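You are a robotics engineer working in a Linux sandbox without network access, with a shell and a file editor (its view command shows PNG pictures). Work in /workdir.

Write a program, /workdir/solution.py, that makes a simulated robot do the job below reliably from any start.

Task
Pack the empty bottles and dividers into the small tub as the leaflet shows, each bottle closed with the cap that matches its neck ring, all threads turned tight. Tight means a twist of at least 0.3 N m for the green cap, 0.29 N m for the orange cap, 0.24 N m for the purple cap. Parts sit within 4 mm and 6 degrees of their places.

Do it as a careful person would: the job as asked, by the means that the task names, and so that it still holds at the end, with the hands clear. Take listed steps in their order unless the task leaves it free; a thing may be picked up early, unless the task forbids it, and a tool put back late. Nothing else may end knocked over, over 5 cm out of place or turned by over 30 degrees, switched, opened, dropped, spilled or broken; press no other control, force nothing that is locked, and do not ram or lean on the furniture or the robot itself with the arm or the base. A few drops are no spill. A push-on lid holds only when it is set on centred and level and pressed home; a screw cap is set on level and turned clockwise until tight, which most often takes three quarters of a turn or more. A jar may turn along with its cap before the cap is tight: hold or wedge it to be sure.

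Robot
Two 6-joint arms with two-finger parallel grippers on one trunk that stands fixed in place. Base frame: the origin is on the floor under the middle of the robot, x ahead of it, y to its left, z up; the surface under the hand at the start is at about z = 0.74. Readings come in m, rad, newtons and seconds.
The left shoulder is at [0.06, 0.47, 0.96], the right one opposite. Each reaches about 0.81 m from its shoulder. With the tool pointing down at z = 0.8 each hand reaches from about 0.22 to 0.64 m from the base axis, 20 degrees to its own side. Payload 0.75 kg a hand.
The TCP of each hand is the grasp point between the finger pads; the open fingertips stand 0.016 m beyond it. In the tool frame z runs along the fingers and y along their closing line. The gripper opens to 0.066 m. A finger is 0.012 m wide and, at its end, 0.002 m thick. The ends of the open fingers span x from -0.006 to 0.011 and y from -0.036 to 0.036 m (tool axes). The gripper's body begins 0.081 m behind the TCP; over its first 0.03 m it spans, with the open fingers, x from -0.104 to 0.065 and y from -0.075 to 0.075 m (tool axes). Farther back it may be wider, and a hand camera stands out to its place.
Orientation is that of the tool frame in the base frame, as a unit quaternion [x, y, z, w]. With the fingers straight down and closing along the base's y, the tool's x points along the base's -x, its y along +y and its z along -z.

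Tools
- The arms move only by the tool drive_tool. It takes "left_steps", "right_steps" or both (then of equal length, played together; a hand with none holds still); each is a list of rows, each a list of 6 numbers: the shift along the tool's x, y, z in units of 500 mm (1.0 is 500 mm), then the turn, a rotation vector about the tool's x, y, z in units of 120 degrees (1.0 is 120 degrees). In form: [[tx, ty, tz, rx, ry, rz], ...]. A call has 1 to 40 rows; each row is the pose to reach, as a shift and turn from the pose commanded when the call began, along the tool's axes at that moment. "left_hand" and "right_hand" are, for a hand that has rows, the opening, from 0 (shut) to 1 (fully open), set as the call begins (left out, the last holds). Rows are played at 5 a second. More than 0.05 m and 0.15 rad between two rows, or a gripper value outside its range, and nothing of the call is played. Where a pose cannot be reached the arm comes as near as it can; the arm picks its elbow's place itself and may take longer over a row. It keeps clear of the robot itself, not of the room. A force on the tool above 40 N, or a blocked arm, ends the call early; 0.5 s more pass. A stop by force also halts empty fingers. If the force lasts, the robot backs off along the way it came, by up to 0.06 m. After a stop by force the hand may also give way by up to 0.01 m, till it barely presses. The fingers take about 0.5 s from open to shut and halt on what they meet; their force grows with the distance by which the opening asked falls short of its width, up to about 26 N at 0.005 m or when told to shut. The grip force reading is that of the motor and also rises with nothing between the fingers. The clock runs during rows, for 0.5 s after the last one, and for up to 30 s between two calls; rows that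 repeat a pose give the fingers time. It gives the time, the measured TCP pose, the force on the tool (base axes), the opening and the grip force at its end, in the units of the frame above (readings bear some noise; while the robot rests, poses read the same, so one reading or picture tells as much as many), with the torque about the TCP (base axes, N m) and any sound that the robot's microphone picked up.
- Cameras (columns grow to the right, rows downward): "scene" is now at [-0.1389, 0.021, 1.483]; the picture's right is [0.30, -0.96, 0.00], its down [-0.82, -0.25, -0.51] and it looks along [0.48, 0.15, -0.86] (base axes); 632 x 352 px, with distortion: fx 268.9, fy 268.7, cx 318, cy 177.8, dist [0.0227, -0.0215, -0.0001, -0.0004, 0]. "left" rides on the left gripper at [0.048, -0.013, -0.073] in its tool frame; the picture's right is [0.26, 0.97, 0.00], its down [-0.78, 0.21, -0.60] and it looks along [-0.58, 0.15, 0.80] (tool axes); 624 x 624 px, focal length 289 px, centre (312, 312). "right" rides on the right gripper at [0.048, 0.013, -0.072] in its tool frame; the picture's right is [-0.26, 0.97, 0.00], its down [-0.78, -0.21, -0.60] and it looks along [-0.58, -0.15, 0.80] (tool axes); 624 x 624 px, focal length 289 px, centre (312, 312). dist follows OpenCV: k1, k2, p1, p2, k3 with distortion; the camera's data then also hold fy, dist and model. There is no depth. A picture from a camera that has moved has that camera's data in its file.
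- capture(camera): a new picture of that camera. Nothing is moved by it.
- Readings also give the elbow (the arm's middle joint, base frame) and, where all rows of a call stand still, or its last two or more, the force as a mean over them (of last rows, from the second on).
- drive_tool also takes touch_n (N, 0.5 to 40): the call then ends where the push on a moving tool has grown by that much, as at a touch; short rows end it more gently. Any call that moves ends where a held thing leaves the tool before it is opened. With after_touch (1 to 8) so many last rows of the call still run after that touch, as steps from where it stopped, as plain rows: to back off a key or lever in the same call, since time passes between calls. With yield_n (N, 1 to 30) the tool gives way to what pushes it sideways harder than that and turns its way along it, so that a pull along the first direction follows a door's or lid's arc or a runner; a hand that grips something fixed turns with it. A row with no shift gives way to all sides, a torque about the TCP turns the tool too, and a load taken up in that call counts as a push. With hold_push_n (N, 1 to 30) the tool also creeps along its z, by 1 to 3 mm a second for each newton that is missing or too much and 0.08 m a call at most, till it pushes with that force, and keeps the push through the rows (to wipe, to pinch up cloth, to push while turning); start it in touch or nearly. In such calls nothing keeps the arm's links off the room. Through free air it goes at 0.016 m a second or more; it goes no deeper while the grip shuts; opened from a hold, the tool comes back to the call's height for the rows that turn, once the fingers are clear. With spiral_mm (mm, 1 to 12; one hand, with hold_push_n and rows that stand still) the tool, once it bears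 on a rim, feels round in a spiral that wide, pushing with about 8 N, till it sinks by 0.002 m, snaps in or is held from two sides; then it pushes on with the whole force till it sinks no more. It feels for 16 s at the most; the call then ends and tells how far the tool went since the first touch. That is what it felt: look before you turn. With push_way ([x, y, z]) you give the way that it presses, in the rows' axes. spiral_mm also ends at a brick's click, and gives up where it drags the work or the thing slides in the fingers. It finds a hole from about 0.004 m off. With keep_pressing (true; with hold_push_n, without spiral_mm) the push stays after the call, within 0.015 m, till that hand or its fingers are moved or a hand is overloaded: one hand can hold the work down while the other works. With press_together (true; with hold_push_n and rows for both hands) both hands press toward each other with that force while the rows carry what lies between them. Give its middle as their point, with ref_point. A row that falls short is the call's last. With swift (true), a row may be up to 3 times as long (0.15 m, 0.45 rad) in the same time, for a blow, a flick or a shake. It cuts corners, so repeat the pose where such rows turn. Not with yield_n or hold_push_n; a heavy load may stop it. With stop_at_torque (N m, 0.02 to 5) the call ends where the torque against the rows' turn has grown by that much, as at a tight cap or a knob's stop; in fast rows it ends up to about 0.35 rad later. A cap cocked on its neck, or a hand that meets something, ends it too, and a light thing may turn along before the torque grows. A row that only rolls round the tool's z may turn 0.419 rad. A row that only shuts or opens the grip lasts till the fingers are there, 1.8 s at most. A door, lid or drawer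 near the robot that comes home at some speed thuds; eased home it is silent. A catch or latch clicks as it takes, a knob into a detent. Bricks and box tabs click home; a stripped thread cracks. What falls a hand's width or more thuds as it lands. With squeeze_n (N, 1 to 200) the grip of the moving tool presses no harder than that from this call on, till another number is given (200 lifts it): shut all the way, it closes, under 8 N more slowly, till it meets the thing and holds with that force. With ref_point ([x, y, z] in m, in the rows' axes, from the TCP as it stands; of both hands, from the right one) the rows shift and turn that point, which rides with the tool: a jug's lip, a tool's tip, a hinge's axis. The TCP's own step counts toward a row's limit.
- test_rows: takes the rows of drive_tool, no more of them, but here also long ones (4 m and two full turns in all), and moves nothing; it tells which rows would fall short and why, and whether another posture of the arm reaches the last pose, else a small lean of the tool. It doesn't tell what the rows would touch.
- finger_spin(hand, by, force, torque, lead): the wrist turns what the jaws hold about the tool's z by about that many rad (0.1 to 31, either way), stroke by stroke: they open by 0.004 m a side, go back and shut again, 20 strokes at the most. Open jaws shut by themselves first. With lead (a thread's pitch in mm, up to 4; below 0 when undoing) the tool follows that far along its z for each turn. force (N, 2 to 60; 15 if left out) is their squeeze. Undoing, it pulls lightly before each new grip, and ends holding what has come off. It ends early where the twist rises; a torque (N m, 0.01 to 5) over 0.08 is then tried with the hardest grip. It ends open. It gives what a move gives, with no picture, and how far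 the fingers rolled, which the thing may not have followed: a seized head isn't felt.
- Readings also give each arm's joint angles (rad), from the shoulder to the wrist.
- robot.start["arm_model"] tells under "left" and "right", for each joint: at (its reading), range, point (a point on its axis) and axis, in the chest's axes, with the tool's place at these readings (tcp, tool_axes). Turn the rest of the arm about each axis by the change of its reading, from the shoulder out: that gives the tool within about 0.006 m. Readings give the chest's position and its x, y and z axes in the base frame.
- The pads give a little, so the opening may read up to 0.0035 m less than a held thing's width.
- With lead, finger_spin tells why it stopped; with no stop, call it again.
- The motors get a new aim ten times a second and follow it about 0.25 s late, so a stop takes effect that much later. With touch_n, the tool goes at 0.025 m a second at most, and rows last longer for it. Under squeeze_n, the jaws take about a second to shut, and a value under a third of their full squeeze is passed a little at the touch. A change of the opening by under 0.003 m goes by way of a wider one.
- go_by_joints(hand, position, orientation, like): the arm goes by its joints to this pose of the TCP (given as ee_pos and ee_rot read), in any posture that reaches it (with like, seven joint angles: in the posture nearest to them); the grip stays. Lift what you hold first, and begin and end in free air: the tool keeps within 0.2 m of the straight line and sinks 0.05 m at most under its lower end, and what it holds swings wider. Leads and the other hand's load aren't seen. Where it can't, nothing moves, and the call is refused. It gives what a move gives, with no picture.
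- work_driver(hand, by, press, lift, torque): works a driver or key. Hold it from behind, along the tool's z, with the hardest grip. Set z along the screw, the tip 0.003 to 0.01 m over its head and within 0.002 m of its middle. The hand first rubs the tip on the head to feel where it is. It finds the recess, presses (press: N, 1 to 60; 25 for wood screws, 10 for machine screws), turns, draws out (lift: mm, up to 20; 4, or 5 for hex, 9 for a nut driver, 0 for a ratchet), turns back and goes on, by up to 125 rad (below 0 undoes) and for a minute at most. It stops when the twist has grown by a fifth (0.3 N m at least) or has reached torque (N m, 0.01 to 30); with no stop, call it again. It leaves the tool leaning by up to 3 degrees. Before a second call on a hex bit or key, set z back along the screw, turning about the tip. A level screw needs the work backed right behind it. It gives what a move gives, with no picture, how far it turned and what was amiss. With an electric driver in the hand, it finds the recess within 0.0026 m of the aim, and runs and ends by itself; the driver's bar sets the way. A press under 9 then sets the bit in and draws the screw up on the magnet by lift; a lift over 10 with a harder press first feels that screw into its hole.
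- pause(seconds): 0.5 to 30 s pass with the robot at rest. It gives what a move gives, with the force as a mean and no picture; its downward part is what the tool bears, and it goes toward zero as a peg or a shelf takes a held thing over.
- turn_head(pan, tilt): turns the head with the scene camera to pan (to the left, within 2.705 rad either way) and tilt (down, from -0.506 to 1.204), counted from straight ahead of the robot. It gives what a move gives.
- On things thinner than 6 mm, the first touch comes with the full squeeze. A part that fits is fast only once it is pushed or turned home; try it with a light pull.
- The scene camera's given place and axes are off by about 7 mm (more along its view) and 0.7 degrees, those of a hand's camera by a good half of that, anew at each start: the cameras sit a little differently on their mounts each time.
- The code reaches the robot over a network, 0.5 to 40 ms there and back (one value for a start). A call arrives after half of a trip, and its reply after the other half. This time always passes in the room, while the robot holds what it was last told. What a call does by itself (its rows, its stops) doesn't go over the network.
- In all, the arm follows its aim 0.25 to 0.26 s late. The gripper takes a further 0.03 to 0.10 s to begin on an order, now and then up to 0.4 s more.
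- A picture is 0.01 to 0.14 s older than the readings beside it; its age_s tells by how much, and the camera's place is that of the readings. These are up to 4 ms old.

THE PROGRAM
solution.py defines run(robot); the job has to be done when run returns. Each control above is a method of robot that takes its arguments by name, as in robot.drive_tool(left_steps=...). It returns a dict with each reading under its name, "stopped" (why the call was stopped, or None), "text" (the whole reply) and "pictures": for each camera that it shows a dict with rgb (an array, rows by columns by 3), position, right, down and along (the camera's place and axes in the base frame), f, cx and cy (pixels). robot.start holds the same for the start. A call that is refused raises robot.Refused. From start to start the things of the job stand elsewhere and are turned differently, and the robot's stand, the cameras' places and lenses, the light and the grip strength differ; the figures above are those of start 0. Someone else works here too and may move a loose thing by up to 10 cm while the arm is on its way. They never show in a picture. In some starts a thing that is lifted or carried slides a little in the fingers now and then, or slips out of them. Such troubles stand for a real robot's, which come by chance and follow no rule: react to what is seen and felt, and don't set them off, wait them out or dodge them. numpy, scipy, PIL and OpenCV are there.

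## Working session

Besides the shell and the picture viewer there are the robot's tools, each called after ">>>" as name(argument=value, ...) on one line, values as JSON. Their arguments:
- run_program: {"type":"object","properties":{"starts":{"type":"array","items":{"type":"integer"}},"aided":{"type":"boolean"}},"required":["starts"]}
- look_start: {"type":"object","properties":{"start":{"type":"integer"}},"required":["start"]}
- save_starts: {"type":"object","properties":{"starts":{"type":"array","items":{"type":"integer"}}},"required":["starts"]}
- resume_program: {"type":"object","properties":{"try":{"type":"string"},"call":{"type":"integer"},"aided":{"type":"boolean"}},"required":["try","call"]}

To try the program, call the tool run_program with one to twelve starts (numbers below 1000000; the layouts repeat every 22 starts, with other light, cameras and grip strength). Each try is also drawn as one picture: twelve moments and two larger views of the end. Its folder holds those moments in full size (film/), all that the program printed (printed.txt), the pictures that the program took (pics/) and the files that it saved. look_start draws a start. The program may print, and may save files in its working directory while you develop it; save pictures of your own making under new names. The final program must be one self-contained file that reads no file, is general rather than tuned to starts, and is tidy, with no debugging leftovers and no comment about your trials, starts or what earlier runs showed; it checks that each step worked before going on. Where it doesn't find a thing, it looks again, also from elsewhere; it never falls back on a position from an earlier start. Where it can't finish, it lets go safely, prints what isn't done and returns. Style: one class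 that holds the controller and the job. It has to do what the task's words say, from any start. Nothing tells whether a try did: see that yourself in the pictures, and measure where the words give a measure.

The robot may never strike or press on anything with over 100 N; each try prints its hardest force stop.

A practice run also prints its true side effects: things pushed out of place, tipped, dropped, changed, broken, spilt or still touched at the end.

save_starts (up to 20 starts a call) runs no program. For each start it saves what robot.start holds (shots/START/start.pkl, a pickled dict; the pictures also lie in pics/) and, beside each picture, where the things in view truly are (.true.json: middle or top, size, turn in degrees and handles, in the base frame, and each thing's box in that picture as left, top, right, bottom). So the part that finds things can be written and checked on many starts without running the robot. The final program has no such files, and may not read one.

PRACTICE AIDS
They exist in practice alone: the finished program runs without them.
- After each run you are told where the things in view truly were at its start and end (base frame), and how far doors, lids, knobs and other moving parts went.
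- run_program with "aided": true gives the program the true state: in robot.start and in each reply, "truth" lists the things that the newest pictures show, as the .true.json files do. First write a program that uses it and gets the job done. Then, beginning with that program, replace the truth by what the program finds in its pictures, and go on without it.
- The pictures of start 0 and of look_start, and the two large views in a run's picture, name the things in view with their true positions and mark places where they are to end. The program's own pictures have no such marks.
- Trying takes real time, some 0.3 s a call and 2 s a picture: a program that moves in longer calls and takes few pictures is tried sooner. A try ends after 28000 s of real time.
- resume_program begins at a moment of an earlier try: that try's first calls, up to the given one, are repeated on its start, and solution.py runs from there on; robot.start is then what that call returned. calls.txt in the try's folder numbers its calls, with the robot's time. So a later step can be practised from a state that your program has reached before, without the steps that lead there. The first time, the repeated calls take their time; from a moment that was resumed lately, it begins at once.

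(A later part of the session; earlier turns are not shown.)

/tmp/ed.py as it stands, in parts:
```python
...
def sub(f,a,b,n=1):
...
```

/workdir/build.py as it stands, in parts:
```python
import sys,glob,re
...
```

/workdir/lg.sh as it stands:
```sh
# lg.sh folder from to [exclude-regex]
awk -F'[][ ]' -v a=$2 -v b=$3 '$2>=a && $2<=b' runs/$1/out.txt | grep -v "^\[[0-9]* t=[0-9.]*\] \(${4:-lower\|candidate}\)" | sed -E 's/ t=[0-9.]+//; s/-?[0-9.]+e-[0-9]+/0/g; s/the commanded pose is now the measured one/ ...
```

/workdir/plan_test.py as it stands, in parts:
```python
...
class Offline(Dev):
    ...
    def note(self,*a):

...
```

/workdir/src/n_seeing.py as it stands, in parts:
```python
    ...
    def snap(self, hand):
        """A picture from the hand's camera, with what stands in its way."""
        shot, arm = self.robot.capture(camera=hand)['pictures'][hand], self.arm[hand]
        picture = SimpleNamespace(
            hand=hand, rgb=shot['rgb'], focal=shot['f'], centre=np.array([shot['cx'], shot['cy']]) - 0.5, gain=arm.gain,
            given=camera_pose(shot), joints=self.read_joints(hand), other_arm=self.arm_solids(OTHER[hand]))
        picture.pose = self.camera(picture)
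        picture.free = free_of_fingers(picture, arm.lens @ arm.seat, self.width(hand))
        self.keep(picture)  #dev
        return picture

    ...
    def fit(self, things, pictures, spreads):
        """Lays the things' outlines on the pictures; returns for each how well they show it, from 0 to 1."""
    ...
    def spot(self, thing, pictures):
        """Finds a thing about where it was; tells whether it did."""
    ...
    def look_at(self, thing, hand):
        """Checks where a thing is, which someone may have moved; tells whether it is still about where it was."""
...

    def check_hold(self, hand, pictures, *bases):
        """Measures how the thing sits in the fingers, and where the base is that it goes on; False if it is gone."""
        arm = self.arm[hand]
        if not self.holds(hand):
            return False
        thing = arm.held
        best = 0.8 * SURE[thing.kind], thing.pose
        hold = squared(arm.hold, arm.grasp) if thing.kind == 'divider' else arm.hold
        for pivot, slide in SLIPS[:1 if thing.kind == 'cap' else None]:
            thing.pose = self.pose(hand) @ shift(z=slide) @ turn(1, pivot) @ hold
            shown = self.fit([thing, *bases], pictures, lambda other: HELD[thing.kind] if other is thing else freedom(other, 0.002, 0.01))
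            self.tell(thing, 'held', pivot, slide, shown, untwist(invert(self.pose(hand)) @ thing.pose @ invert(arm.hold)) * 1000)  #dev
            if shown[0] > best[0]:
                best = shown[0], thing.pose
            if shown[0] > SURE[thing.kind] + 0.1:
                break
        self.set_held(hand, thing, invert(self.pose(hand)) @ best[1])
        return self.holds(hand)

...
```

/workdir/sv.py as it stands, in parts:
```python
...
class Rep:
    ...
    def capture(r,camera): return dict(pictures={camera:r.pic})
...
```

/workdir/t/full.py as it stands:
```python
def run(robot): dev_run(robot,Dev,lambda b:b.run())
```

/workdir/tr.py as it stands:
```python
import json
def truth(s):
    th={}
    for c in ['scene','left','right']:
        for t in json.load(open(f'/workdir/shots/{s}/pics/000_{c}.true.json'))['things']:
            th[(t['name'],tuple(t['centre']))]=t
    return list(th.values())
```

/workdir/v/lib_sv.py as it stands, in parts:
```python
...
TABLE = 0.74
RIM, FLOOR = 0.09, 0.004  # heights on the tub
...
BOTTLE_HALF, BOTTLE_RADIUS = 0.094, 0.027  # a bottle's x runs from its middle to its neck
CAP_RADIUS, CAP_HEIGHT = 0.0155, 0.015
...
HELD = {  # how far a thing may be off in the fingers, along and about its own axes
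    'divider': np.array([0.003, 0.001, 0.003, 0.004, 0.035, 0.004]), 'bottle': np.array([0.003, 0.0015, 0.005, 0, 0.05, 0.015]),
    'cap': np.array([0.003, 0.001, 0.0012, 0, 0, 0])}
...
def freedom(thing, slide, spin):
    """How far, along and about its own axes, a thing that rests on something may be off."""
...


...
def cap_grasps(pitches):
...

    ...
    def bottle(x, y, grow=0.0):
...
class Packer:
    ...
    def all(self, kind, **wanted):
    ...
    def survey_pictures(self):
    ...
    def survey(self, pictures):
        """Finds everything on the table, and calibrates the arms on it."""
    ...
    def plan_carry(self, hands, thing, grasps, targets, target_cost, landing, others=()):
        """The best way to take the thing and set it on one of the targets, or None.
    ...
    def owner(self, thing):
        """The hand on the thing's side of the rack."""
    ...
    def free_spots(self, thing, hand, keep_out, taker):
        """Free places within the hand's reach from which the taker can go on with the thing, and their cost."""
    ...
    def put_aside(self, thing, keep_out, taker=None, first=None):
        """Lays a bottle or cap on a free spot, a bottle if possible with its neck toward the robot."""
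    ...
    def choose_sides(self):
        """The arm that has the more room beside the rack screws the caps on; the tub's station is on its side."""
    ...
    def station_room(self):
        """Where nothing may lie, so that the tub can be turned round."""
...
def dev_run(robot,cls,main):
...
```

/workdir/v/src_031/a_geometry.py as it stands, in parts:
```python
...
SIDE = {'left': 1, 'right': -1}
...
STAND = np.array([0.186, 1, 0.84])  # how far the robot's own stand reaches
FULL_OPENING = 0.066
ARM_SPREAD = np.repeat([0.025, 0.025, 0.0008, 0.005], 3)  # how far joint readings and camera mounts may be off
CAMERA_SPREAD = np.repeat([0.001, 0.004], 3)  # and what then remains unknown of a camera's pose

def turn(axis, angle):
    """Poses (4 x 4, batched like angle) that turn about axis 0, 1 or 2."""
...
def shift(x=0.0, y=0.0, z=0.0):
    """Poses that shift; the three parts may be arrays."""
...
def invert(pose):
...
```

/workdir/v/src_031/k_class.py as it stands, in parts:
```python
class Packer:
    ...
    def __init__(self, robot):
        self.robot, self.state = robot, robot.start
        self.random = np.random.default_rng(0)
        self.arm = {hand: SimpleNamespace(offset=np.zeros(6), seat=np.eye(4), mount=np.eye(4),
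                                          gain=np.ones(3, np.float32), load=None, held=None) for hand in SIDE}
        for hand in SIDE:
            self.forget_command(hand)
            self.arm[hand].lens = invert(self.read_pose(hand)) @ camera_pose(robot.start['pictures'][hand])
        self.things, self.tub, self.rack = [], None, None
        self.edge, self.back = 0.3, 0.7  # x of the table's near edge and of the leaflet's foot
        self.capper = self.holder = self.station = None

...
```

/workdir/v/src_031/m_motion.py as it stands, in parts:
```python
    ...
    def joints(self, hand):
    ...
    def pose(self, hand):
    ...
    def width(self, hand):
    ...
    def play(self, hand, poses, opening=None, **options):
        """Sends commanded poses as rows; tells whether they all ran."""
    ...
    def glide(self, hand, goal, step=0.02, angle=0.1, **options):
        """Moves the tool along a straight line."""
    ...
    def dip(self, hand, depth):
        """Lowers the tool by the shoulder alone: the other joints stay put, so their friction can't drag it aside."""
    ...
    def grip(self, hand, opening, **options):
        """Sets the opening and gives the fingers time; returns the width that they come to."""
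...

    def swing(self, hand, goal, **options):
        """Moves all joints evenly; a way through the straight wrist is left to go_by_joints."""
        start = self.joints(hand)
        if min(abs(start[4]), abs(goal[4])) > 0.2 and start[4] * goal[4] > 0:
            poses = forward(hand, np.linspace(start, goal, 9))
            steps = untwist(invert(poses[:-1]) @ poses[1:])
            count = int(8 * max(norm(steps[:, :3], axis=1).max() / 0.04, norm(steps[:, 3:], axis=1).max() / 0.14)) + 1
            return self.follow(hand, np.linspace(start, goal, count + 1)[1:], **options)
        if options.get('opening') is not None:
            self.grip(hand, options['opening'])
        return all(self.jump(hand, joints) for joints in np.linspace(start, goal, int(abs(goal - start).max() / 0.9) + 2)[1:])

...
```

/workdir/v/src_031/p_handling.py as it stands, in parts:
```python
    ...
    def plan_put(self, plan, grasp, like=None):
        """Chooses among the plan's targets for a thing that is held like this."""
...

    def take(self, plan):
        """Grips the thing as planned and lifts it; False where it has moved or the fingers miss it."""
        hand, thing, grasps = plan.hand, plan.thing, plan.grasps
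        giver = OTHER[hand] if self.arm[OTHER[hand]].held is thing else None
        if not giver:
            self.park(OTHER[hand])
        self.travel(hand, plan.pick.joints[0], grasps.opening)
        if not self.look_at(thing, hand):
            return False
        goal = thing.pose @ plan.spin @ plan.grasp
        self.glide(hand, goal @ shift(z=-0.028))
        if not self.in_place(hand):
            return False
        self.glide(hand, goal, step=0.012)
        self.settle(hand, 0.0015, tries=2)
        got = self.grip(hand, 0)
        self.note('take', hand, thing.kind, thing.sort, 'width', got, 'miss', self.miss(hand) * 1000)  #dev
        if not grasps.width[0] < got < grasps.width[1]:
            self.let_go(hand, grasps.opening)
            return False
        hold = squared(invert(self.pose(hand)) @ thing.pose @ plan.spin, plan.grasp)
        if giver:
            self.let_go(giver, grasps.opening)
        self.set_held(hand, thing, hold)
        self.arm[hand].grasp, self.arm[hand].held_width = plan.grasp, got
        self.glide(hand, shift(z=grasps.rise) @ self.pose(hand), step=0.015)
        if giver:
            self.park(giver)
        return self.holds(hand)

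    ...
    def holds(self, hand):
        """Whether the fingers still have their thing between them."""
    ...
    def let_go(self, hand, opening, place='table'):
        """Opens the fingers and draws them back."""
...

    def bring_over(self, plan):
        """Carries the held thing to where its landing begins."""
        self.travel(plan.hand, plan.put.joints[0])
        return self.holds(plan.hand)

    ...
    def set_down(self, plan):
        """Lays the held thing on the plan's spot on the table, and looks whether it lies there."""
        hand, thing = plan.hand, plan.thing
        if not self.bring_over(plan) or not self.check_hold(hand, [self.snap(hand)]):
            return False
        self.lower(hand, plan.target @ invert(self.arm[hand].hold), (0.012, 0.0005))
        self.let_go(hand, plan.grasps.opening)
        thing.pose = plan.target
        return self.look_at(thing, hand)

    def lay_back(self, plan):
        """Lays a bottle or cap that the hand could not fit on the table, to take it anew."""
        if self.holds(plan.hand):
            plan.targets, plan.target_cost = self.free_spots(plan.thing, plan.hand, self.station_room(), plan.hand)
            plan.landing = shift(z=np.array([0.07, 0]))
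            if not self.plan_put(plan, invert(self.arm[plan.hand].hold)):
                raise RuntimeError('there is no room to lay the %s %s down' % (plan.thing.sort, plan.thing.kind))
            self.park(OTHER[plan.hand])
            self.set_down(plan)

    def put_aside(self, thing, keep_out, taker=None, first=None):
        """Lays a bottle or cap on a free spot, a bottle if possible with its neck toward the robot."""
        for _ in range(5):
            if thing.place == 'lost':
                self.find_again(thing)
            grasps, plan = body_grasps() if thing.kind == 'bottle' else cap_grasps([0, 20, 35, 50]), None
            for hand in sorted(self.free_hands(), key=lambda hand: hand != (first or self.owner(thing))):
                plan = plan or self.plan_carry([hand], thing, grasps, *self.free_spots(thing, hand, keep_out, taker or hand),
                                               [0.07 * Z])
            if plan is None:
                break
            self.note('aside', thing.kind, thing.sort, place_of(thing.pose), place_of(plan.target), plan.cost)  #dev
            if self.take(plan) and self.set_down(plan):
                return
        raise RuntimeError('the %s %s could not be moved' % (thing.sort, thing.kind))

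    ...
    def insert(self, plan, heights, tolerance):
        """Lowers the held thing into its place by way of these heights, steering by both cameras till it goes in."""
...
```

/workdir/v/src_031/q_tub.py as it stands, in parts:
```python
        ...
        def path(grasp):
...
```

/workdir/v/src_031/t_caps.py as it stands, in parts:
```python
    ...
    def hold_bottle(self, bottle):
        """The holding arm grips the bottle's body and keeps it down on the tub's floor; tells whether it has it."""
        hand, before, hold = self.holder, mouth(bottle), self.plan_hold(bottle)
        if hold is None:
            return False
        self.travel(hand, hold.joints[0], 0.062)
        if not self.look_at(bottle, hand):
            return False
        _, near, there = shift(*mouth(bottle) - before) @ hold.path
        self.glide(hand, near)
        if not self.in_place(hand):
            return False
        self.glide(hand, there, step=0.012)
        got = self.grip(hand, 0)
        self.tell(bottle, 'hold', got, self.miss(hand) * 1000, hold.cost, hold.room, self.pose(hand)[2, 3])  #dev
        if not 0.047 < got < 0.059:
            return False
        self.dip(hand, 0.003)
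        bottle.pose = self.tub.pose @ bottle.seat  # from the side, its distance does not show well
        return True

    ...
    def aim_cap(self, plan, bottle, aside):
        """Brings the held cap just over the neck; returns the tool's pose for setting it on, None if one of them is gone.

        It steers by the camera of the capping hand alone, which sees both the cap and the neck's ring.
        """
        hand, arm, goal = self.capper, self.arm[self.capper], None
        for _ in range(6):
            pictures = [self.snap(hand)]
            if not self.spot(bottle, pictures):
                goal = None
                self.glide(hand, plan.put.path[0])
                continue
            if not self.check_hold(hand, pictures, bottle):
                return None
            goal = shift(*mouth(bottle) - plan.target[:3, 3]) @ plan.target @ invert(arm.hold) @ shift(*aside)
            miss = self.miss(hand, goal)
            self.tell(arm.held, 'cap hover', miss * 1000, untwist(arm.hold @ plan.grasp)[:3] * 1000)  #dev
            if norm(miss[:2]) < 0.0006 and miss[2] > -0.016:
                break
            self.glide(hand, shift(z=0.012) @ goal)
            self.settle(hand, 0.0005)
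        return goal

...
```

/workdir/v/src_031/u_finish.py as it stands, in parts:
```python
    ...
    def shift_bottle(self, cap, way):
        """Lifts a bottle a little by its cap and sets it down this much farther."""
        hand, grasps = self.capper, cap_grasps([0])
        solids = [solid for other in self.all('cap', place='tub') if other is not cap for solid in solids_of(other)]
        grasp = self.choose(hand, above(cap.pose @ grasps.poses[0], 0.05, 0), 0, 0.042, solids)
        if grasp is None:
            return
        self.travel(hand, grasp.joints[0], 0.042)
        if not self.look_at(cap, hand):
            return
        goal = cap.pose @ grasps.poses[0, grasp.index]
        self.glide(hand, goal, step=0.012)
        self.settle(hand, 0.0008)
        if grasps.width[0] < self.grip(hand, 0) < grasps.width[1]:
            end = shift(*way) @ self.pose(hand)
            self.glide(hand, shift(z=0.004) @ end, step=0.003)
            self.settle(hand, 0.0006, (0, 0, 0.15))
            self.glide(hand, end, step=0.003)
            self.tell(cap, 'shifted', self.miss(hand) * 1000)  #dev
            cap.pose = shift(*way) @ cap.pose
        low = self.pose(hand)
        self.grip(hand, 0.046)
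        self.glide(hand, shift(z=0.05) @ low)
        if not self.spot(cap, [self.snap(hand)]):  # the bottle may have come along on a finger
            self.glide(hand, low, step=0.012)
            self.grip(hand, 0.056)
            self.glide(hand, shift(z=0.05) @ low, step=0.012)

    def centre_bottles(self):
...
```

```bash
cd /workdir && python3 - <<'EOF'
import sys; sys.path.insert(0,'/tmp')
from ed import sub
# held things follow the hand before each picture
sub('n_seeing.py',"""        shot, arm = self.robot.capture(camera=hand)['pictures'][hand], self.arm[hand]
""","""        shot, arm = self.robot.capture(camera=hand)['pictures'][hand], self.arm[hand]
        for side in SIDE:
            self.holds(side)
""")
sub('n_seeing.py',"def check_hold(self, hand, pictures, *bases):","def check_hold(self, hand, pictures, *bases, doubt=1.0):")
sub('n_seeing.py',"""            shown = self.fit([thing, *bases], pictures, lambda other: HELD[thing.kind] if other is thing else freedom(other, 0.002, 0.01))
""","""            shown = self.fit([thing, *bases], pictures,
                             lambda other: doubt * HELD[thing.kind] if other is thing else freedom(other, 0.002, 0.01))
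""")
sub('t_caps.py',"""        self.dip(hand, 0.003)
        bottle.pose""","""        self.arm[hand].aim, self.grip_height = self.joints(hand), self.pose(hand)[2, 3]
        self.dip(hand, 0.005)
        bottle.pose""")
sub('t_caps.py',"""            pictures = [self.snap(hand)]
            if not self.spot(bottle, pictures):
                goal = None
                self.glide(hand, plan.put.path[0])
                continue
            if not self.check_hold(hand, pictures, bottle):
                return None
""","""            pictures, lifted = [self.snap(hand)], max(self.pose(self.holder)[2, 3] - self.grip_height, 0)
            bottle.pose = shift(z=TABLE + FLOOR + BOTTLE_HALF + lifted - bottle.pose[2, 3]) @ bottle.pose
            if not self.spot(bottle, pictures):
                goal = None
                self.glide(hand, plan.put.path[0])
                continue
            close = self.pose(hand)[2, 3] < plan.put.path[0, 2, 3] - 0.01  # there the ring can pass for the cap's edge
            if not self.check_hold(hand, pictures, bottle, doubt=0.3 if close else 1):
                return None
""")
sub('k_class.py',"self.capper = self.holder = self.station = None","self.capper = self.holder = self.station = self.grip_height = None")
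sub('p_handling.py',"""            if not self.plan_put(plan, invert(self.arm[plan.hand].hold)):
                raise RuntimeError('there is no room""","""            if not self.plan_put(plan, plan.grasp):
                raise RuntimeError('there is no room""")
# gentle grips
sub('m_motion.py','''    def swing(self''','''    def shut(self, hand, force=FULL_SQUEEZE):
        """Shuts the fingers on what is between them; returns its width."""
        return self.grip(hand, 0, squeeze_n=force)

    def swing(self''')
sub('a_geometry.py',"FULL_OPENING = 0.066\n","FULL_OPENING = 0.066\nFULL_SQUEEZE, LIGHT_SQUEEZE = 200, 12\n")
sub('p_handling.py',"    def take(self, plan):","    def take(self, plan, force=FULL_SQUEEZE):")
sub('p_handling.py',"got = self.grip(hand, 0)","got = self.shut(hand, force)")
sub('p_handling.py',"if self.take(plan) and self.set_down(plan):","if self.take(plan, LIGHT_SQUEEZE if thing.kind == 'cap' else FULL_SQUEEZE) and self.set_down(plan):")
sub('q_tub.py',"self.grip(hand, 0)","self.shut(hand)")
sub('t_caps.py',"got = self.grip(hand, 0)","got = self.shut(hand)",2)
sub('u_finish.py',"self.grip(hand, 0)","self.shut(hand, LIGHT_SQUEEZE)")
sub('p_handling.py','''        self.let_go(hand, plan.grasps.opening)
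        thing.pose = plan.target
        return self.look_at(thing, hand)
''','''        low = self.pose(hand)
        self.let_go(hand, plan.grasps.opening)
        thing.pose = plan.target
        return thing.kind == 'cap' and self.left_behind(hand, thing, low) or self.look_at(thing, hand)
''')
sub('p_handling.py','''    def bring_over(self''','''    def left_behind(self, hand, cap, low):
        """Looks whether a cap that was let go at the low pose stayed; one that clings to a finger is wiped off there."""
        place, high = cap.pose, self.pose(hand)
        for _ in range(4):
            pictures, clings = [self.snap(hand)], False
            if self.spot(cap, pictures):
                return True
            for side in (0.5, -0.5):
                cap.pose = high @ shift(y=side * (self.width(hand) - 2 * CAP_RADIUS)) @ invert(low) @ place
                clings = clings or self.spot(cap, pictures)
            cap.pose = place
            if not clings:
                break
            self.glide(hand, shift(z=-0.005) @ low, step=0.012)
            self.play(hand, self.arm[hand].command @ turn(2, np.tile([0.4, 0, -0.4, 0], 3)))
            self.glide(hand, high, step=0.008)
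        return False

    def bring_over(self''')
sub('u_finish.py','''        if not self.spot(cap, [self.snap(hand)]):  # the bottle may have come along on a finger
            self.glide(hand, low, step=0.012)
            self.grip(hand, 0.056)
            self.glide(hand, shift(z=0.05) @ low, step=0.012)
''','''        self.left_behind(hand, cap, low)
''')
EOF
grep -n "grip(hand, 0)\|grip(giver" src/*.py; cat v/sv2.out
```

```text
026_start1 join [ 1. -0.] rack q [0.93 0.86 0.91] tub L-R [ 1.9 -0.8] [0.91 0.86] err tub [ 2. -5.] caps max 8  14s
026_start14 join [-2. -1.] rack q [0.89 0.88 0.9 ] tub L-R [-0.1 -1.8] [0.89 0.91] err tub [7. 5.] caps max 10  14s
026_start10 join [-1.  1.] rack q [0.94 0.83 0.9 ] tub L-R [-0.6  0.2] [0.97 0.92] err tub [-1.  6.] caps max 6  14s
026_start15 join [-2. -4.] rack q [0.9  0.89 0.9 ] tub L-R [ 0.  -1.3] [0.94 0.96] err tub [-0.  3.] caps max 3  14s
026_start2 join [2. 0.] rack q [0.95 0.77 0.91] tub L-R [ 1.4 -0.9] [0.83 0.87] err tub [2. 1.] caps max 4  15s
026_start11 join [2. 1.] rack q [0.94 0.86 0.91] tub L-R [-0.1 -1.4] [0.96 0.93] err tub [ 2. -5.] caps max 6  15s
026_start12 join [1. 2.] rack q [0.94 0.84 0.89] tub L-R [-0.3 -0.7] [0.93 0.91] err tub [-1.  5.] caps max 4  14s
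026_start3 join [ 0. -1.] rack q [0.9  0.86 0.88] tub L-R [-0.4  0.1] [0.83 0.93] err tub [-0. -6.] caps max 7  14s
026_start13 join [-5. -1.] rack q [0.9  0.84 0.87] tub L-R [-0.4 -1.2] [0.97 0.97] err tub [1. 4.] caps max 5  15s
026_start6 join [7. 3.] rack q [0.91 0.9  0.91] tub L-R [-1.4  0.4] [0.68 0.89] err tub [-7. -2.] caps max 10  16s
```

```bash
cd /workdir && sleep 100; tail -n +11 v/sv2.out; cat pt.sh; cat t/p6.py; cat plan_test.py
```

```text
026_start7 join [ 3. -6.] rack q [0.93 0.8  0.85] tub L-R [-0.1 -0.5] [0.92 0.88] err tub [4. 0.] caps max 5  15s
027_start17 join [ 7. -3.] rack q [0.93 0.94 0.92] tub L-R [1.1 0. ] [0.89 0.8 ] err tub [ 2. -2.] caps max 5  15s
027_start4 join [-2.  1.] rack q [0.94 0.91 0.92] tub L-R [-0.3  0.5] [0.95 0.97] err tub [-3.  0.] caps max 4  14s
026_start8 join [1. 1.] rack q [0.93 0.93 0.93] tub L-R [-1.4 -0.4] [0.87 0.95] err tub [3. 5.] caps max 6  15s
027_start13 join [-5. -2.] rack q [0.9  0.87 0.88] tub L-R [-0.4 -1.6] [0.97 0.97] err tub [1. 4.] caps max 6  15s
027_start5 join [-2.  1.] rack q [0.94 0.77 0.85] tub L-R [-1.1 -1.9] [0.95 0.95] err tub [-3. -2.] caps max 5  16s
027_start15 join [-2. -4.] rack q [0.9  0.89 0.91] tub L-R [ 0.  -1.2] [0.93 0.96] err tub [-0.  3.] caps max 3  15s
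030_start18 join [2. 2.] rack q [0.94 0.93 0.94] tub L-R [ 0.5 -1.3] [0.82 0.74] err tub [0. 6.] caps max 6  16s
027_start16 join [ 0. -2.] rack q [0.95 0.82 0.94] tub L-R [1.5 0.2] [0.96 0.83] err tub [ 0. -7.] caps max 7  16s
030_start19 join [  5. -10.] rack q [0.92 0.76 0.79] tub L-R [-0.9 -1.1] [0.94 0.98] err tub [2. 8.] caps max 9  16s
030_start20 join [ 2. -1.] rack q [0.91 0.67 0.85] tub L-R [-0.4 -2.2] [0.96 0.95] err tub [-2.  3.] caps max 6  18s
030_start30 join [ 2. -1.] rack q [0.93 0.91 0.93] tub L-R [-0.9  0. ] [0.85 0.92] err tub [2. 4.] caps max 4  21s
030_start21 join [-6.  4.] rack q [0.96 0.91 0.94] tub L-R [0.3 0.2] [0.88 0.95] err tub [0. 5.] caps max 4  21s
030_start31 join [ 2. -1.] rack q [0.94 0.93 0.95] tub L-R [-0.7 -0.3] [0.96 0.96] err tub [-1. -2.] caps max 3  22s
(OMP_NUM_THREADS=1 python3 plan_test.py "${2:-range(11)}" "$(cat $1)" > v/pa.txt 2>&1 &
OMP_NUM_THREADS=1 python3 plan_test.py "${3:-range(11,22)}" "$(cat $1)" > v/pb.txt 2>&1; wait); cat v/pa.txt v/pb.txt
b.choose_sides()
b.things.sort(key=lambda t:-t.pose[0,3] if t.kind=='divider' else -9)
try: b.pack_dividers(); b.pack_bottles(); b.close_bottles(); b.centre_bottles()
except RuntimeError: print([f.name for f in traceback.extract_tb(sys.exc_info()[2])],b.log[-3:]); raise
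finally: print('  asides',sum(l.startswith('aside') for l in b.log),'drags',sum(l.startswith('drag') for l in b.log),[l[6:] for l in b.log if l.startswith(('route'))],'holds',max([float(l.split()[1]) for l in b.log if l.startswith('hold')],default=0))
import sys; from lib import *
from tr import truth
import lay
class Refused(Exception): pass
class Fake:
    """kinematic stand-in: rows are reached exactly"""
    Refused=Refused
    def __init__(s,start):
        r=pickle.load(open(f'/workdir/shots/{start}/start.pkl','rb')); s.start=dict(r); s.start['text']=''; s.st=dict(s.start); s.cmd={}
        s.q={h:np.delete(r[h+'_joint angles'],2) for h in SIDE}; s.cmd={h:forward(h,s.q[h]) for h in SIDE}; s.owner=None
    def put(s,h):
        a=s.owner.arm[h]; q=a.aim if np.abs(a.aim-s.q[h]).max()<9 else s.q[h]; T=forward(h,q); s.q[h]=q
        s.st=dict(s.st); s.st[h+'_joint angles']=list(np.insert(q,2,0)); s.st[h+'_ee_pos']=list(T[:3,3]); s.st[h+'_ee_rot']=list(Rotation.from_matrix(T[:3,:3]).as_quat()); return s.st
    def go_by_joints(s,hand,**k): s.st['clock']+=2; return s.put(hand)
    def drive_tool(s,**k):
        h='left' if 'left_steps' in k else 'right'; s.st['clock']+=0.5+0.2*len(k[h+'_steps'])
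        if h+'_hand' in k: s.st[h+'_gripper_width']=max(k[h+'_hand']*0.066,s.owner.expect if k[h+'_hand']==0 else 0)
        return s.put(h)
class Offline(Dev):
    expect=0.002
    def look_at(self,thing,*a): return True
    def snap(self,hand): return None
    def spot(self,*a): return True
    def fit(self,things,*a): return [1]*len(things)
    def trace(self,*a): pass
    def tell(self,*a):
        if a[1]=="hold": self.holdcost=a[4]
    def yaws(self): return ""
    def checkpoint(self,*a): pass
    def roll(self,*a,**k):
        self.fakewrist=getattr(self,"fakewrist",0)+(4 if k.get("stop_at_torque") else 0); return False
    def wrist(self): return getattr(self,"fakewrist",0)
    def tighten(self,w): return w
    def note(self,*a):

        if a[0] not in('lower','take','pinch'): self.log.append(' '.join(str(np.round(x,3) if isinstance(x,(float,np.ndarray)) else x) for x in a))
    def take(self,plan):
        self.expect=np.mean(plan.grasps.width); r=super().take(plan); self.expect=0.002; return r
    def hold_bottle(self,b):
        self.expect=0.052; r=super().hold_bottle(b); self.log.append("hold %.1f"%self.holdcost); self.expect=0.002; return r
EDGE={0:.245,3:.27,4:.25,6:.25,8:.255,12:.24,14:.31,15:.21,17:.255,18:.305,19:.235,21:.22}
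def make_one(s,cls=None):
    f=Fake(s); b=(cls or Offline)(f); f.owner=b; b.robot=Counting(f,b); b.log=[]; b.truth_world(truth(s))
    b.edge=EDGE.get(s,b.all('divider',sort='long')[0].pose[0,3]-0.14); b.back=b.edge+0.48
    return b
def picture(b,tag):
    im=np.full((395,624,3),255,np.uint8); px=lay.px
    cv2.line(im,px((b.edge,1)),px((b.edge,-1)),(0,0,0)); cv2.line(im,px((b.back,1)),px((b.back,-1)),(0,0,0))
    for t in b.things:
        col={'green':(0,160,0),'orange':(0,120,255),'purple':(160,0,160)}.get(t.sort,(255,0,0))
        if t.kind=='tub': cv2.polylines(im,[np.array([px(p) for p in carry(t.pose,np.array([[1,1,0],[1,-1,0],[-1,-1,0],[-1,1,0]])*[*TUB_HALF,0])])],True,(0,0,0))
        else:
            for x,y,z,r in placed_balls(t,t.pose): cv2.circle(im,px((x,y)),int(r*416),col)
    cv2.putText(im,tag,(5,20),0,0.6,(0,0,0)); return im[60:360]
if __name__=='__main__':
    I=[]
    for s in eval(sys.argv[1]):
        b=make_one(s); t00=time.time(); err=''
        try: exec(sys.argv[2])
        except RuntimeError as e: err=str(e)
        print(s,b.capper,b.station,'calls',b.calls,'t',round(b.state['clock']),'cpu',round(time.time()-t00),err)
        if len(sys.argv)>3: print('   '+'\n   '.join(b.log))
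        I.append(picture(b,f'{s} {err}'))
    while len(I)%3: I.append(I[0]*0)
    cv2.imwrite('v/a.png',np.vstack([np.hstack(I[i:i+3]) for i in range(0,len(I),3)]))
```

```bash
cd /workdir && sleep 30; tail -n 6 v/sv2.out | cut -c1-130; python3 build.py dev t/full.py && bash pt.sh t/p6.py | grep -v asides | cut -c1-120
```

```text
030_start21 join [-6.  4.] rack q [0.96 0.91 0.94] tub L-R [0.3 0.2] [0.88 0.95] err tub [0. 5.] caps max 4  21s
030_start31 join [ 2. -1.] rack q [0.94 0.93 0.95] tub L-R [-0.7 -0.3] [0.96 0.96] err tub [-1. -2.] caps max 3  22s
030_start22 join [ 1. -1.] rack q [0.95 0.86 0.93] tub L-R [ 0.  -0.4] [0.95 0.94] err tub [ 3. -2.] caps max 5  21s
030_start34 join [2. 1.] rack q [0.9  0.73 0.82] tub L-R [-0.2 -0.9] [0.97 0.94] err tub [-2.  4.] caps max 4  21s
030_start28 join [0. 2.] rack q [0.94 0.92 0.93] tub L-R [-1.8  0.1] [0.71 0.89] err tub [-7. -2.] caps max 9  21s
030_start35 join [-9. -1.] rack q [0.93 0.88 0.91] tub L-R [-0.5 -1.2] [0.96 0.9 ] err tub [1. 5.] caps max 6  22s
Traceback (most recent call last):
  File "/workdir/plan_test.py", line 59, in <module>
    try: exec(sys.argv[2])
         ~~~~^^^^^^^^^^^^^
  File "<string>", line 3, in <module>
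  File "/workdir/lib.py", line 1783, in pack_dividers
    self.pack(divider, lambda: self.pick_up_divider(divider, slot), (0.104, 0.076, 0.055, 0.03, 0.001), 0.0008)
    ~~~~~~~~~^^^^^^^^^^^^^^^^^^^^^^^^^^^^^^^^^^^^^^^^^^^^^^^^^^^^^^^^^^^^^^^^^^^^^^^^^^^^^^^^^^^^^^^^^^^^^^^^^^
  File "/workdir/lib.py", line 1579, in pack
    self.bring_tub()
    ~~~~~~~~~~~~~~^^
  File "/workdir/lib.py", line 1747, in bring_tub
    if not self.clear_way(way):
           ~~~~~~~~~~~~~~^^^^^
  File "/workdir/lib.py", line 1727, in clear_way
    self.put_aside(thing, keep_out)
    ~~~~~~~~~~~~~~^^^^^^^^^^^^^^^^^
  File "/workdir/lib.py", line 1479, in put_aside
    if self.take(plan, LIGHT_SQUEEZE if thing.kind == 'cap' else FULL_SQUEEZE) and self.set_down(plan):
       ~~~~~~~~~^^^^^^^^^^^^^^^^^^^^^^^^^^^^^^^^^^^^^^^^^^^^^^^^^^^^^^^^^^^^^^
TypeError: Offline.take() takes 2 positional arguments but 3 were given
Traceback (most recent call last):
  File "/workdir/plan_test.py", line 59, in <module>
    try: exec(sys.argv[2])
         ~~~~^^^^^^^^^^^^^
  File "<string>", line 3, in <module>
  File "/workdir/lib.py", line 1783, in pack_dividers
    self.pack(divider, lambda: self.pick_up_divider(divider, slot), (0.104, 0.076, 0.055, 0.03, 0.001), 0.0008)
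    ~~~~~~~~~^^^^^^^^^^^^^^^^^^^^^^^^^^^^^^^^^^^^^^^^^^^^^^^^^^^^^^^^^^^^^^^^^^^^^^^^^^^^^^^^^^^^^^^^^^^^^^^^^^
  File "/workdir/lib.py", line 1579, in pack
    self.bring_tub()
    ~~~~~~~~~~~~~~^^
  File "/workdir/lib.py", line 1747, in bring_tub
    if not self.clear_way(way):
           ~~~~~~~~~~~~~~^^^^^
  File "/workdir/lib.py", line 1727, in clear_way
    self.put_aside(thing, keep_out)
    ~~~~~~~~~~~~~~^^^^^^^^^^^^^^^^^
  File "/workdir/lib.py", line 1479, in put_aside
    if self.take(plan, LIGHT_SQUEEZE if thing.kind == 'cap' else FULL_SQUEEZE) and self.set_down(plan):
       ~~~~~~~~~^^^^^^^^^^^^^^^^^^^^^^^^^^^^^^^^^^^^^^^^^^^^^^^^^^^^^^^^^^^^^^
TypeError: Offline.take() takes 2 positional arguments but 3 were given
```

```bash
cd /workdir && sed -i 's/def take(self,plan):/def take(self,plan,*a):/; s/r=super().take(plan);/r=super().take(plan,*a);/' plan_test.py && bash pt.sh t/p6.py | grep -v asides | cut -c1-120; cat > t/sq.py <<'EOF'
def main(b):
    b.survey(b.survey_pictures()); b.choose_sides()
    for cap in b.all('cap')[:2]:
        b.put_aside(cap,b.station_room())
        b.note('force',b.state['left_grip_force'],b.state['right_grip_force'])
    cap=b.all('cap')[2]; grasps=cap_grasps([0]); h=b.owner(cap)
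    plan=b.plan_carry([h],cap,grasps,*b.free_spots(cap,h,b.station_room(),h),[0.07*Z])
    b.take(plan); b.note('force',b.state[h+'_grip_force'],b.width(h))
    real=b.spot; n=[0]
    def fake(t,p):
        n[0]+=1; r=real(t,p); return {1:False,2:True}.get(n[0],r)
    b.spot=fake; b.note('set down',b.set_down(plan))
def run(robot): dev_run(robot,Dev,main)
EOF
python3 build.py dev t/sq.py
```

```text
0 right [ 0.38   -0.175   0.4538] calls 512 t 1094 cpu 20 
1 right [ 0.42   -0.2     0.4538] calls 526 t 1122 cpu 16 
2 right [ 0.385  -0.175   0.4538] calls 479 t 1047 cpu 16 
3 left [0.39   0.175  2.6878] calls 474 t 1025 cpu 12 
4 left [0.38   0.175  2.6878] calls 482 t 1047 cpu 12 
5 right [ 0.41   -0.195   0.5061] calls 517 t 1118 cpu 24 
6 left [0.38   0.175  2.6878] calls 505 t 1087 cpu 16 
7 left [0.38   0.18   2.6878] calls 465 t 1005 cpu 13 
8 left [0.385  0.175  2.6878] calls 482 t 1028 cpu 17 
9 right [ 0.38   -0.175   0.4538] calls 469 t 1014 cpu 15 
10 right [ 0.38   -0.175   0.4538] calls 473 t 1023 cpu 16 
11 right [ 0.38   -0.195   0.4014] calls 480 t 1042 cpu 17 
12 right [ 0.38   -0.175   0.4538] calls 499 t 1070 cpu 14 
13 left [0.38   0.175  2.6878] calls 473 t 1004 cpu 17 
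14 left [0.41   0.18   2.6354] calls 475 t 1033 cpu 14 
15 left [0.38   0.175  2.6878] calls 469 t 1006 cpu 13 
16 right [ 0.38   -0.175   0.4538] calls 506 t 1087 cpu 14 
17 right [ 0.385  -0.175   0.4538] calls 493 t 1077 cpu 14 
18 right [ 0.405  -0.18    0.5061] calls 523 t 1135 cpu 16 
19 left [0.38   0.175  2.6878] calls 477 t 1043 cpu 17 
20 right [ 0.395  -0.175   0.5061] calls 510 t 1100 cpu 22 
21 left [0.37   0.185  2.7402] calls 466 t 1008 cpu 17 
```

>>> run_program(starts=[47], aided=true)

```text
start 47: the program ran to its end; ended at 210 s after 109 calls; force stops 0; side effects: none; picture: runs/032_start47/film.png
truly, at the start (base frame, m): small tub middle [0.587, -0.052, 0.785], turned 30.0 degrees; long divider middle [0.391, -0.031, 0.796], turned -72.0 degrees; short divider middle [0.322, -0.054, 0.796], turned -72.0 degrees; short divider middle [0.356, -0.043, 0.796], turned -72.0 degrees; small lime bottle middle [0.501, 0.142, 0.767], turned 90.0 degrees; small lime bottle middle [0.53, -0.432, 0.767], turned 90.0 degrees; small peach bottle middle [0.561, -0.328, 0.767], turned -89.0 degrees; small peach bottle middle [0.572, 0.352, 0.767], turned -88.0 degrees; small cherry bottle middle [0.487, 0.23, 0.767], turned 92.0 degrees; small cherry bottle middle [0.509, -0.226, 0.767], turned 89.0 degrees; green cap middle [0.293, -0.338, 0.747], turned -93.0 degrees; green cap middle [0.317, 0.126, 0.747], turned -86.0 degrees; orange cap middle [0.343, 0.303, 0.747], turned -87.0 degrees; orange cap middle [0.369, -0.216, 0.747], turned -91.0 degrees; purple cap middle [0.334, -0.443, 0.747], turned -89.0 degrees; purple cap middle [0.33, 0.239, 0.747], turned -92.0 degrees
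truly, at the end (base frame, m): small tub middle [0.587, -0.052, 0.785], turned 30.0 degrees; long divider middle [0.391, -0.031, 0.796], turned -72.0 degrees; short divider middle [0.322, -0.054, 0.796], turned -72.0 degrees; short divider middle [0.356, -0.043, 0.796], turned -72.0 degrees; small lime bottle middle [0.501, 0.142, 0.767], turned 90.0 degrees; small lime bottle middle [0.53, -0.432, 0.767], turned 90.0 degrees; small peach bottle middle [0.561, -0.328, 0.767], turned -89.0 degrees; small peach bottle middle [0.572, 0.352, 0.767], turned -88.0 degrees; small cherry bottle middle [0.487, 0.23, 0.767], turned 92.0 degrees; small cherry bottle middle [0.509, -0.226, 0.767], turned 89.0 degrees; green cap middle [0.293, -0.338, 0.747], turned -93.0 degrees; green cap middle [0.317, 0.506, 0.747], turned -56.0 degrees; orange cap middle [0.398, 0.508, 0.747], turned -42.0 degrees; orange cap middle [0.369, -0.216, 0.747], turned -91.0 degrees; purple cap middle [0.334, -0.443, 0.747], turned -89.0 degrees; purple cap middle [0.32, 0.445, 0.747], turned -48.0 degrees
```

```bash
cd /workdir; bash lg.sh 032_start47 56 200 | cut -c1-160; awk '$1>=92' runs/032_start47/trace.txt | cut -c1-150; python3 build.py dev t/full.py
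```

```text
[56] rack [0.4 -0.0 5.0] [0.9457 0.9225 0.9455]
[56] rack [0.3 -0.0 5.0] [0.8303 0.842 0.8488]
[56] join [36.3 7.6 0.0]
[56] rack [0.4 -0.0 5.0] [0.8878 0.8649 0.871]
[56] aside cap green [0.3197 0.1243 0] [0.326 0.505 0] 5.859
[58] spot cap green k23 0.8889 [-0.2319 -0.09281 0 0 0 0] | err [2.476 -1.781 0] tilt 0
[66] take left cap green width 0.0303 miss [-0.2 -0.3 0.5 3.7 -0.4 -1.3]
[69] held cap green k24 0 0 [0.8125] [-0.5317 0.692 -0.5 0 0 0] | err [10.4 -0.3 -2.2] tilt 0
[74] spot cap green k25 0.8889 [1.399 0.4113 0 0 0 0] | err [10.4 -0.6 0.0] tilt 0
[74] force 0.1 0.1
[74] aside cap orange [0.3489 0.3005 0] [0.406 0.505 0] 6.048
[76] spot cap orange k26 0.8889 [0.2959 -0.03917 0 0 0 0] | err [6.2 -2.5 0.0] tilt 0
[84] take left cap orange width 0.0305 miss [0.6 0.0 0.2 2.0 -1.1 4.5]
[87] held cap orange k27 0 0 [0.8125] [-0.7793 0.7994 0.34 0 0 0] | err [10.2 -1.5 -2.3] tilt 0
[92] spot cap orange k28 0.8889 [2.026 0.9482 0 0 0 0] | err [10.0 -2.1 0.0] tilt 0
[92] force 0 0
[94] spot cap purple k29 0.8889 [0.1661 -0.03939 0 0 0 0] | err [4.7 -2.7 0.0] tilt 0
[97] take left cap purple width 0.0296 miss [-0.08915 0.3178 0.05089 1.011 0.9334 -0.386]
[98] force 32.7 0.0296
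[100] held cap purple k30 0 0 [0.8125] [-0.9191 0.5993 -0.0691 0 0 0] | err [8.7 -0.6 -2.0] tilt 0
[105] spot cap purple k31 0.8889 [2.681 -0.5152 0 0 0 0] | err [8.7 -0.5 0.0] tilt 0
[105] spot cap purple k31 0.2593 [-16.1 -6.3 0.0 -0.0 -0.0 -0.0] | err [-10.5 0.6 64.8] tilt 0
[109] spot cap purple k32 0.8889 [2.723 -0.3935 0 0 0 0] | err [8.7 -0.4 0.0] tilt 0
[109] set down True
[109] cpu 24.3
93 184.1 l  [0.335  0.2366 0.8202] [-0.5 -0.3 -0.7 -1.5 -2.7  0.6] q [ 0.7   0.3   2.04  0.    0.8  -0.08] F [-2.3, 1.6, -2.2] T [-0.01, 0.09, 0.03] w
95 185.8 l  [0.3357 0.2353 0.788 ] [-1.   1.  -0.5  3.6  1.6  1.1] q [ 0.71  0.38  2.06  0.    0.7  -0.08] F [5.2, -2.5, 0.5] T [0.19, 0.29, 0.03] w 0
96 187.5 l  [0.3344 0.2364 0.7591] [ 0.3 -0.1  0.4  0.2 -1.  -0.3] q [ 0.71  0.46  2.06  0.    0.62 -0.08] F [-3.5, 3.3, -1.7] T [-0.08, -0.17, -0.05]
97 189.0 l  [0.3348 0.236  0.7594] [-0.1  0.3  0.1  1.   0.9 -0.4] q [ 0.71  0.46  2.06  0.    0.62 -0.08] F [-4.6, 4.4, 0.0] T [-0.18, -0.2, 0.04] w 
98 191.7 l  [0.3346 0.2357 0.8489] [ 0.2  0.3  0.6  1.   1.1 -4.6] q [ 0.71  0.23  2.02  0.    0.89 -0.08] F [-0.8, 0.3, -3.0] T [-0.09, -0.12, 0.08] 
99 194.0 l  [0.3281 0.4447 0.8294] [-2.1  0.3  0.1 -1.8  2.6  3.9] q [ 0.09  0.05  2.39 -0.    0.71  0.09] F [2.5, -0.6, -2.8] T [-0.02, -0.32, 0.02] 
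101 196.8 l  [0.3279 0.444  0.7721] [-2.6  0.4 -0.7 -1.1  6.3 -3.4] q [ 0.1   0.24  2.42 -0.    0.48  0.1 ] F [3.7, -0.1, -2.9] T [-0.03, -0.03, 0.05]
102 198.4 l  [0.327  0.4441 0.7609] [-1.7  0.3 -1.  -1.5  7.9  4.5] q [ 0.1   0.28  2.42 -0.    0.43  0.1 ] F [-1.7, -0.3, -2.1] T [-0.04, -0.25, 0.03
103 199.9 l  [0.327  0.4439 0.761 ] [-1.6  0.5 -1.1  0.4  5.9 -1.5] q [0.1  0.28 2.42 0.   0.43 0.1 ] F [1.8, 0.4, -1.4] T [-0.08, 0.11, 0.01] w 0.045
104 201.8 l  [0.3266 0.4438 0.8257] [0.1 0.2 0.3 1.5 1.3 4.7] q [0.1  0.05 2.4  0.   0.68 0.09] F [-0.3, 0.0, -4.3] T [-0.02, -0.11, 0.03] w 0.0456
106 204.3 l  [0.328  0.4437 0.7572] [-0.9  0.4 -1.3 -0.3  3.9  0.7] q [ 0.1   0.29  2.43 -0.    0.41  0.1 ] F [-1.9, 0.7, -1.2] T [-0.04, 0.16, 0.04] 
107 207.2 l  [0.3293 0.4436 0.7574] [ -2.2   0.5  -1.5   0.3  10.2 -11.2] q [ 0.1   0.29  2.42 -0.    0.41  0.11] F [0.9, -0.4, 2.1] T [0.02, 0.35, -0
108 210.1 l  [0.3265 0.4446 0.8261] [ 0.  -0.8 -0.4 -0.1 -0.2 -2. ] q [0.09 0.05 2.4  0.   0.68 0.09] F [-4.0, 1.7, -2.7] T [-0.01, -0.15, 0.0] w 0.04
```

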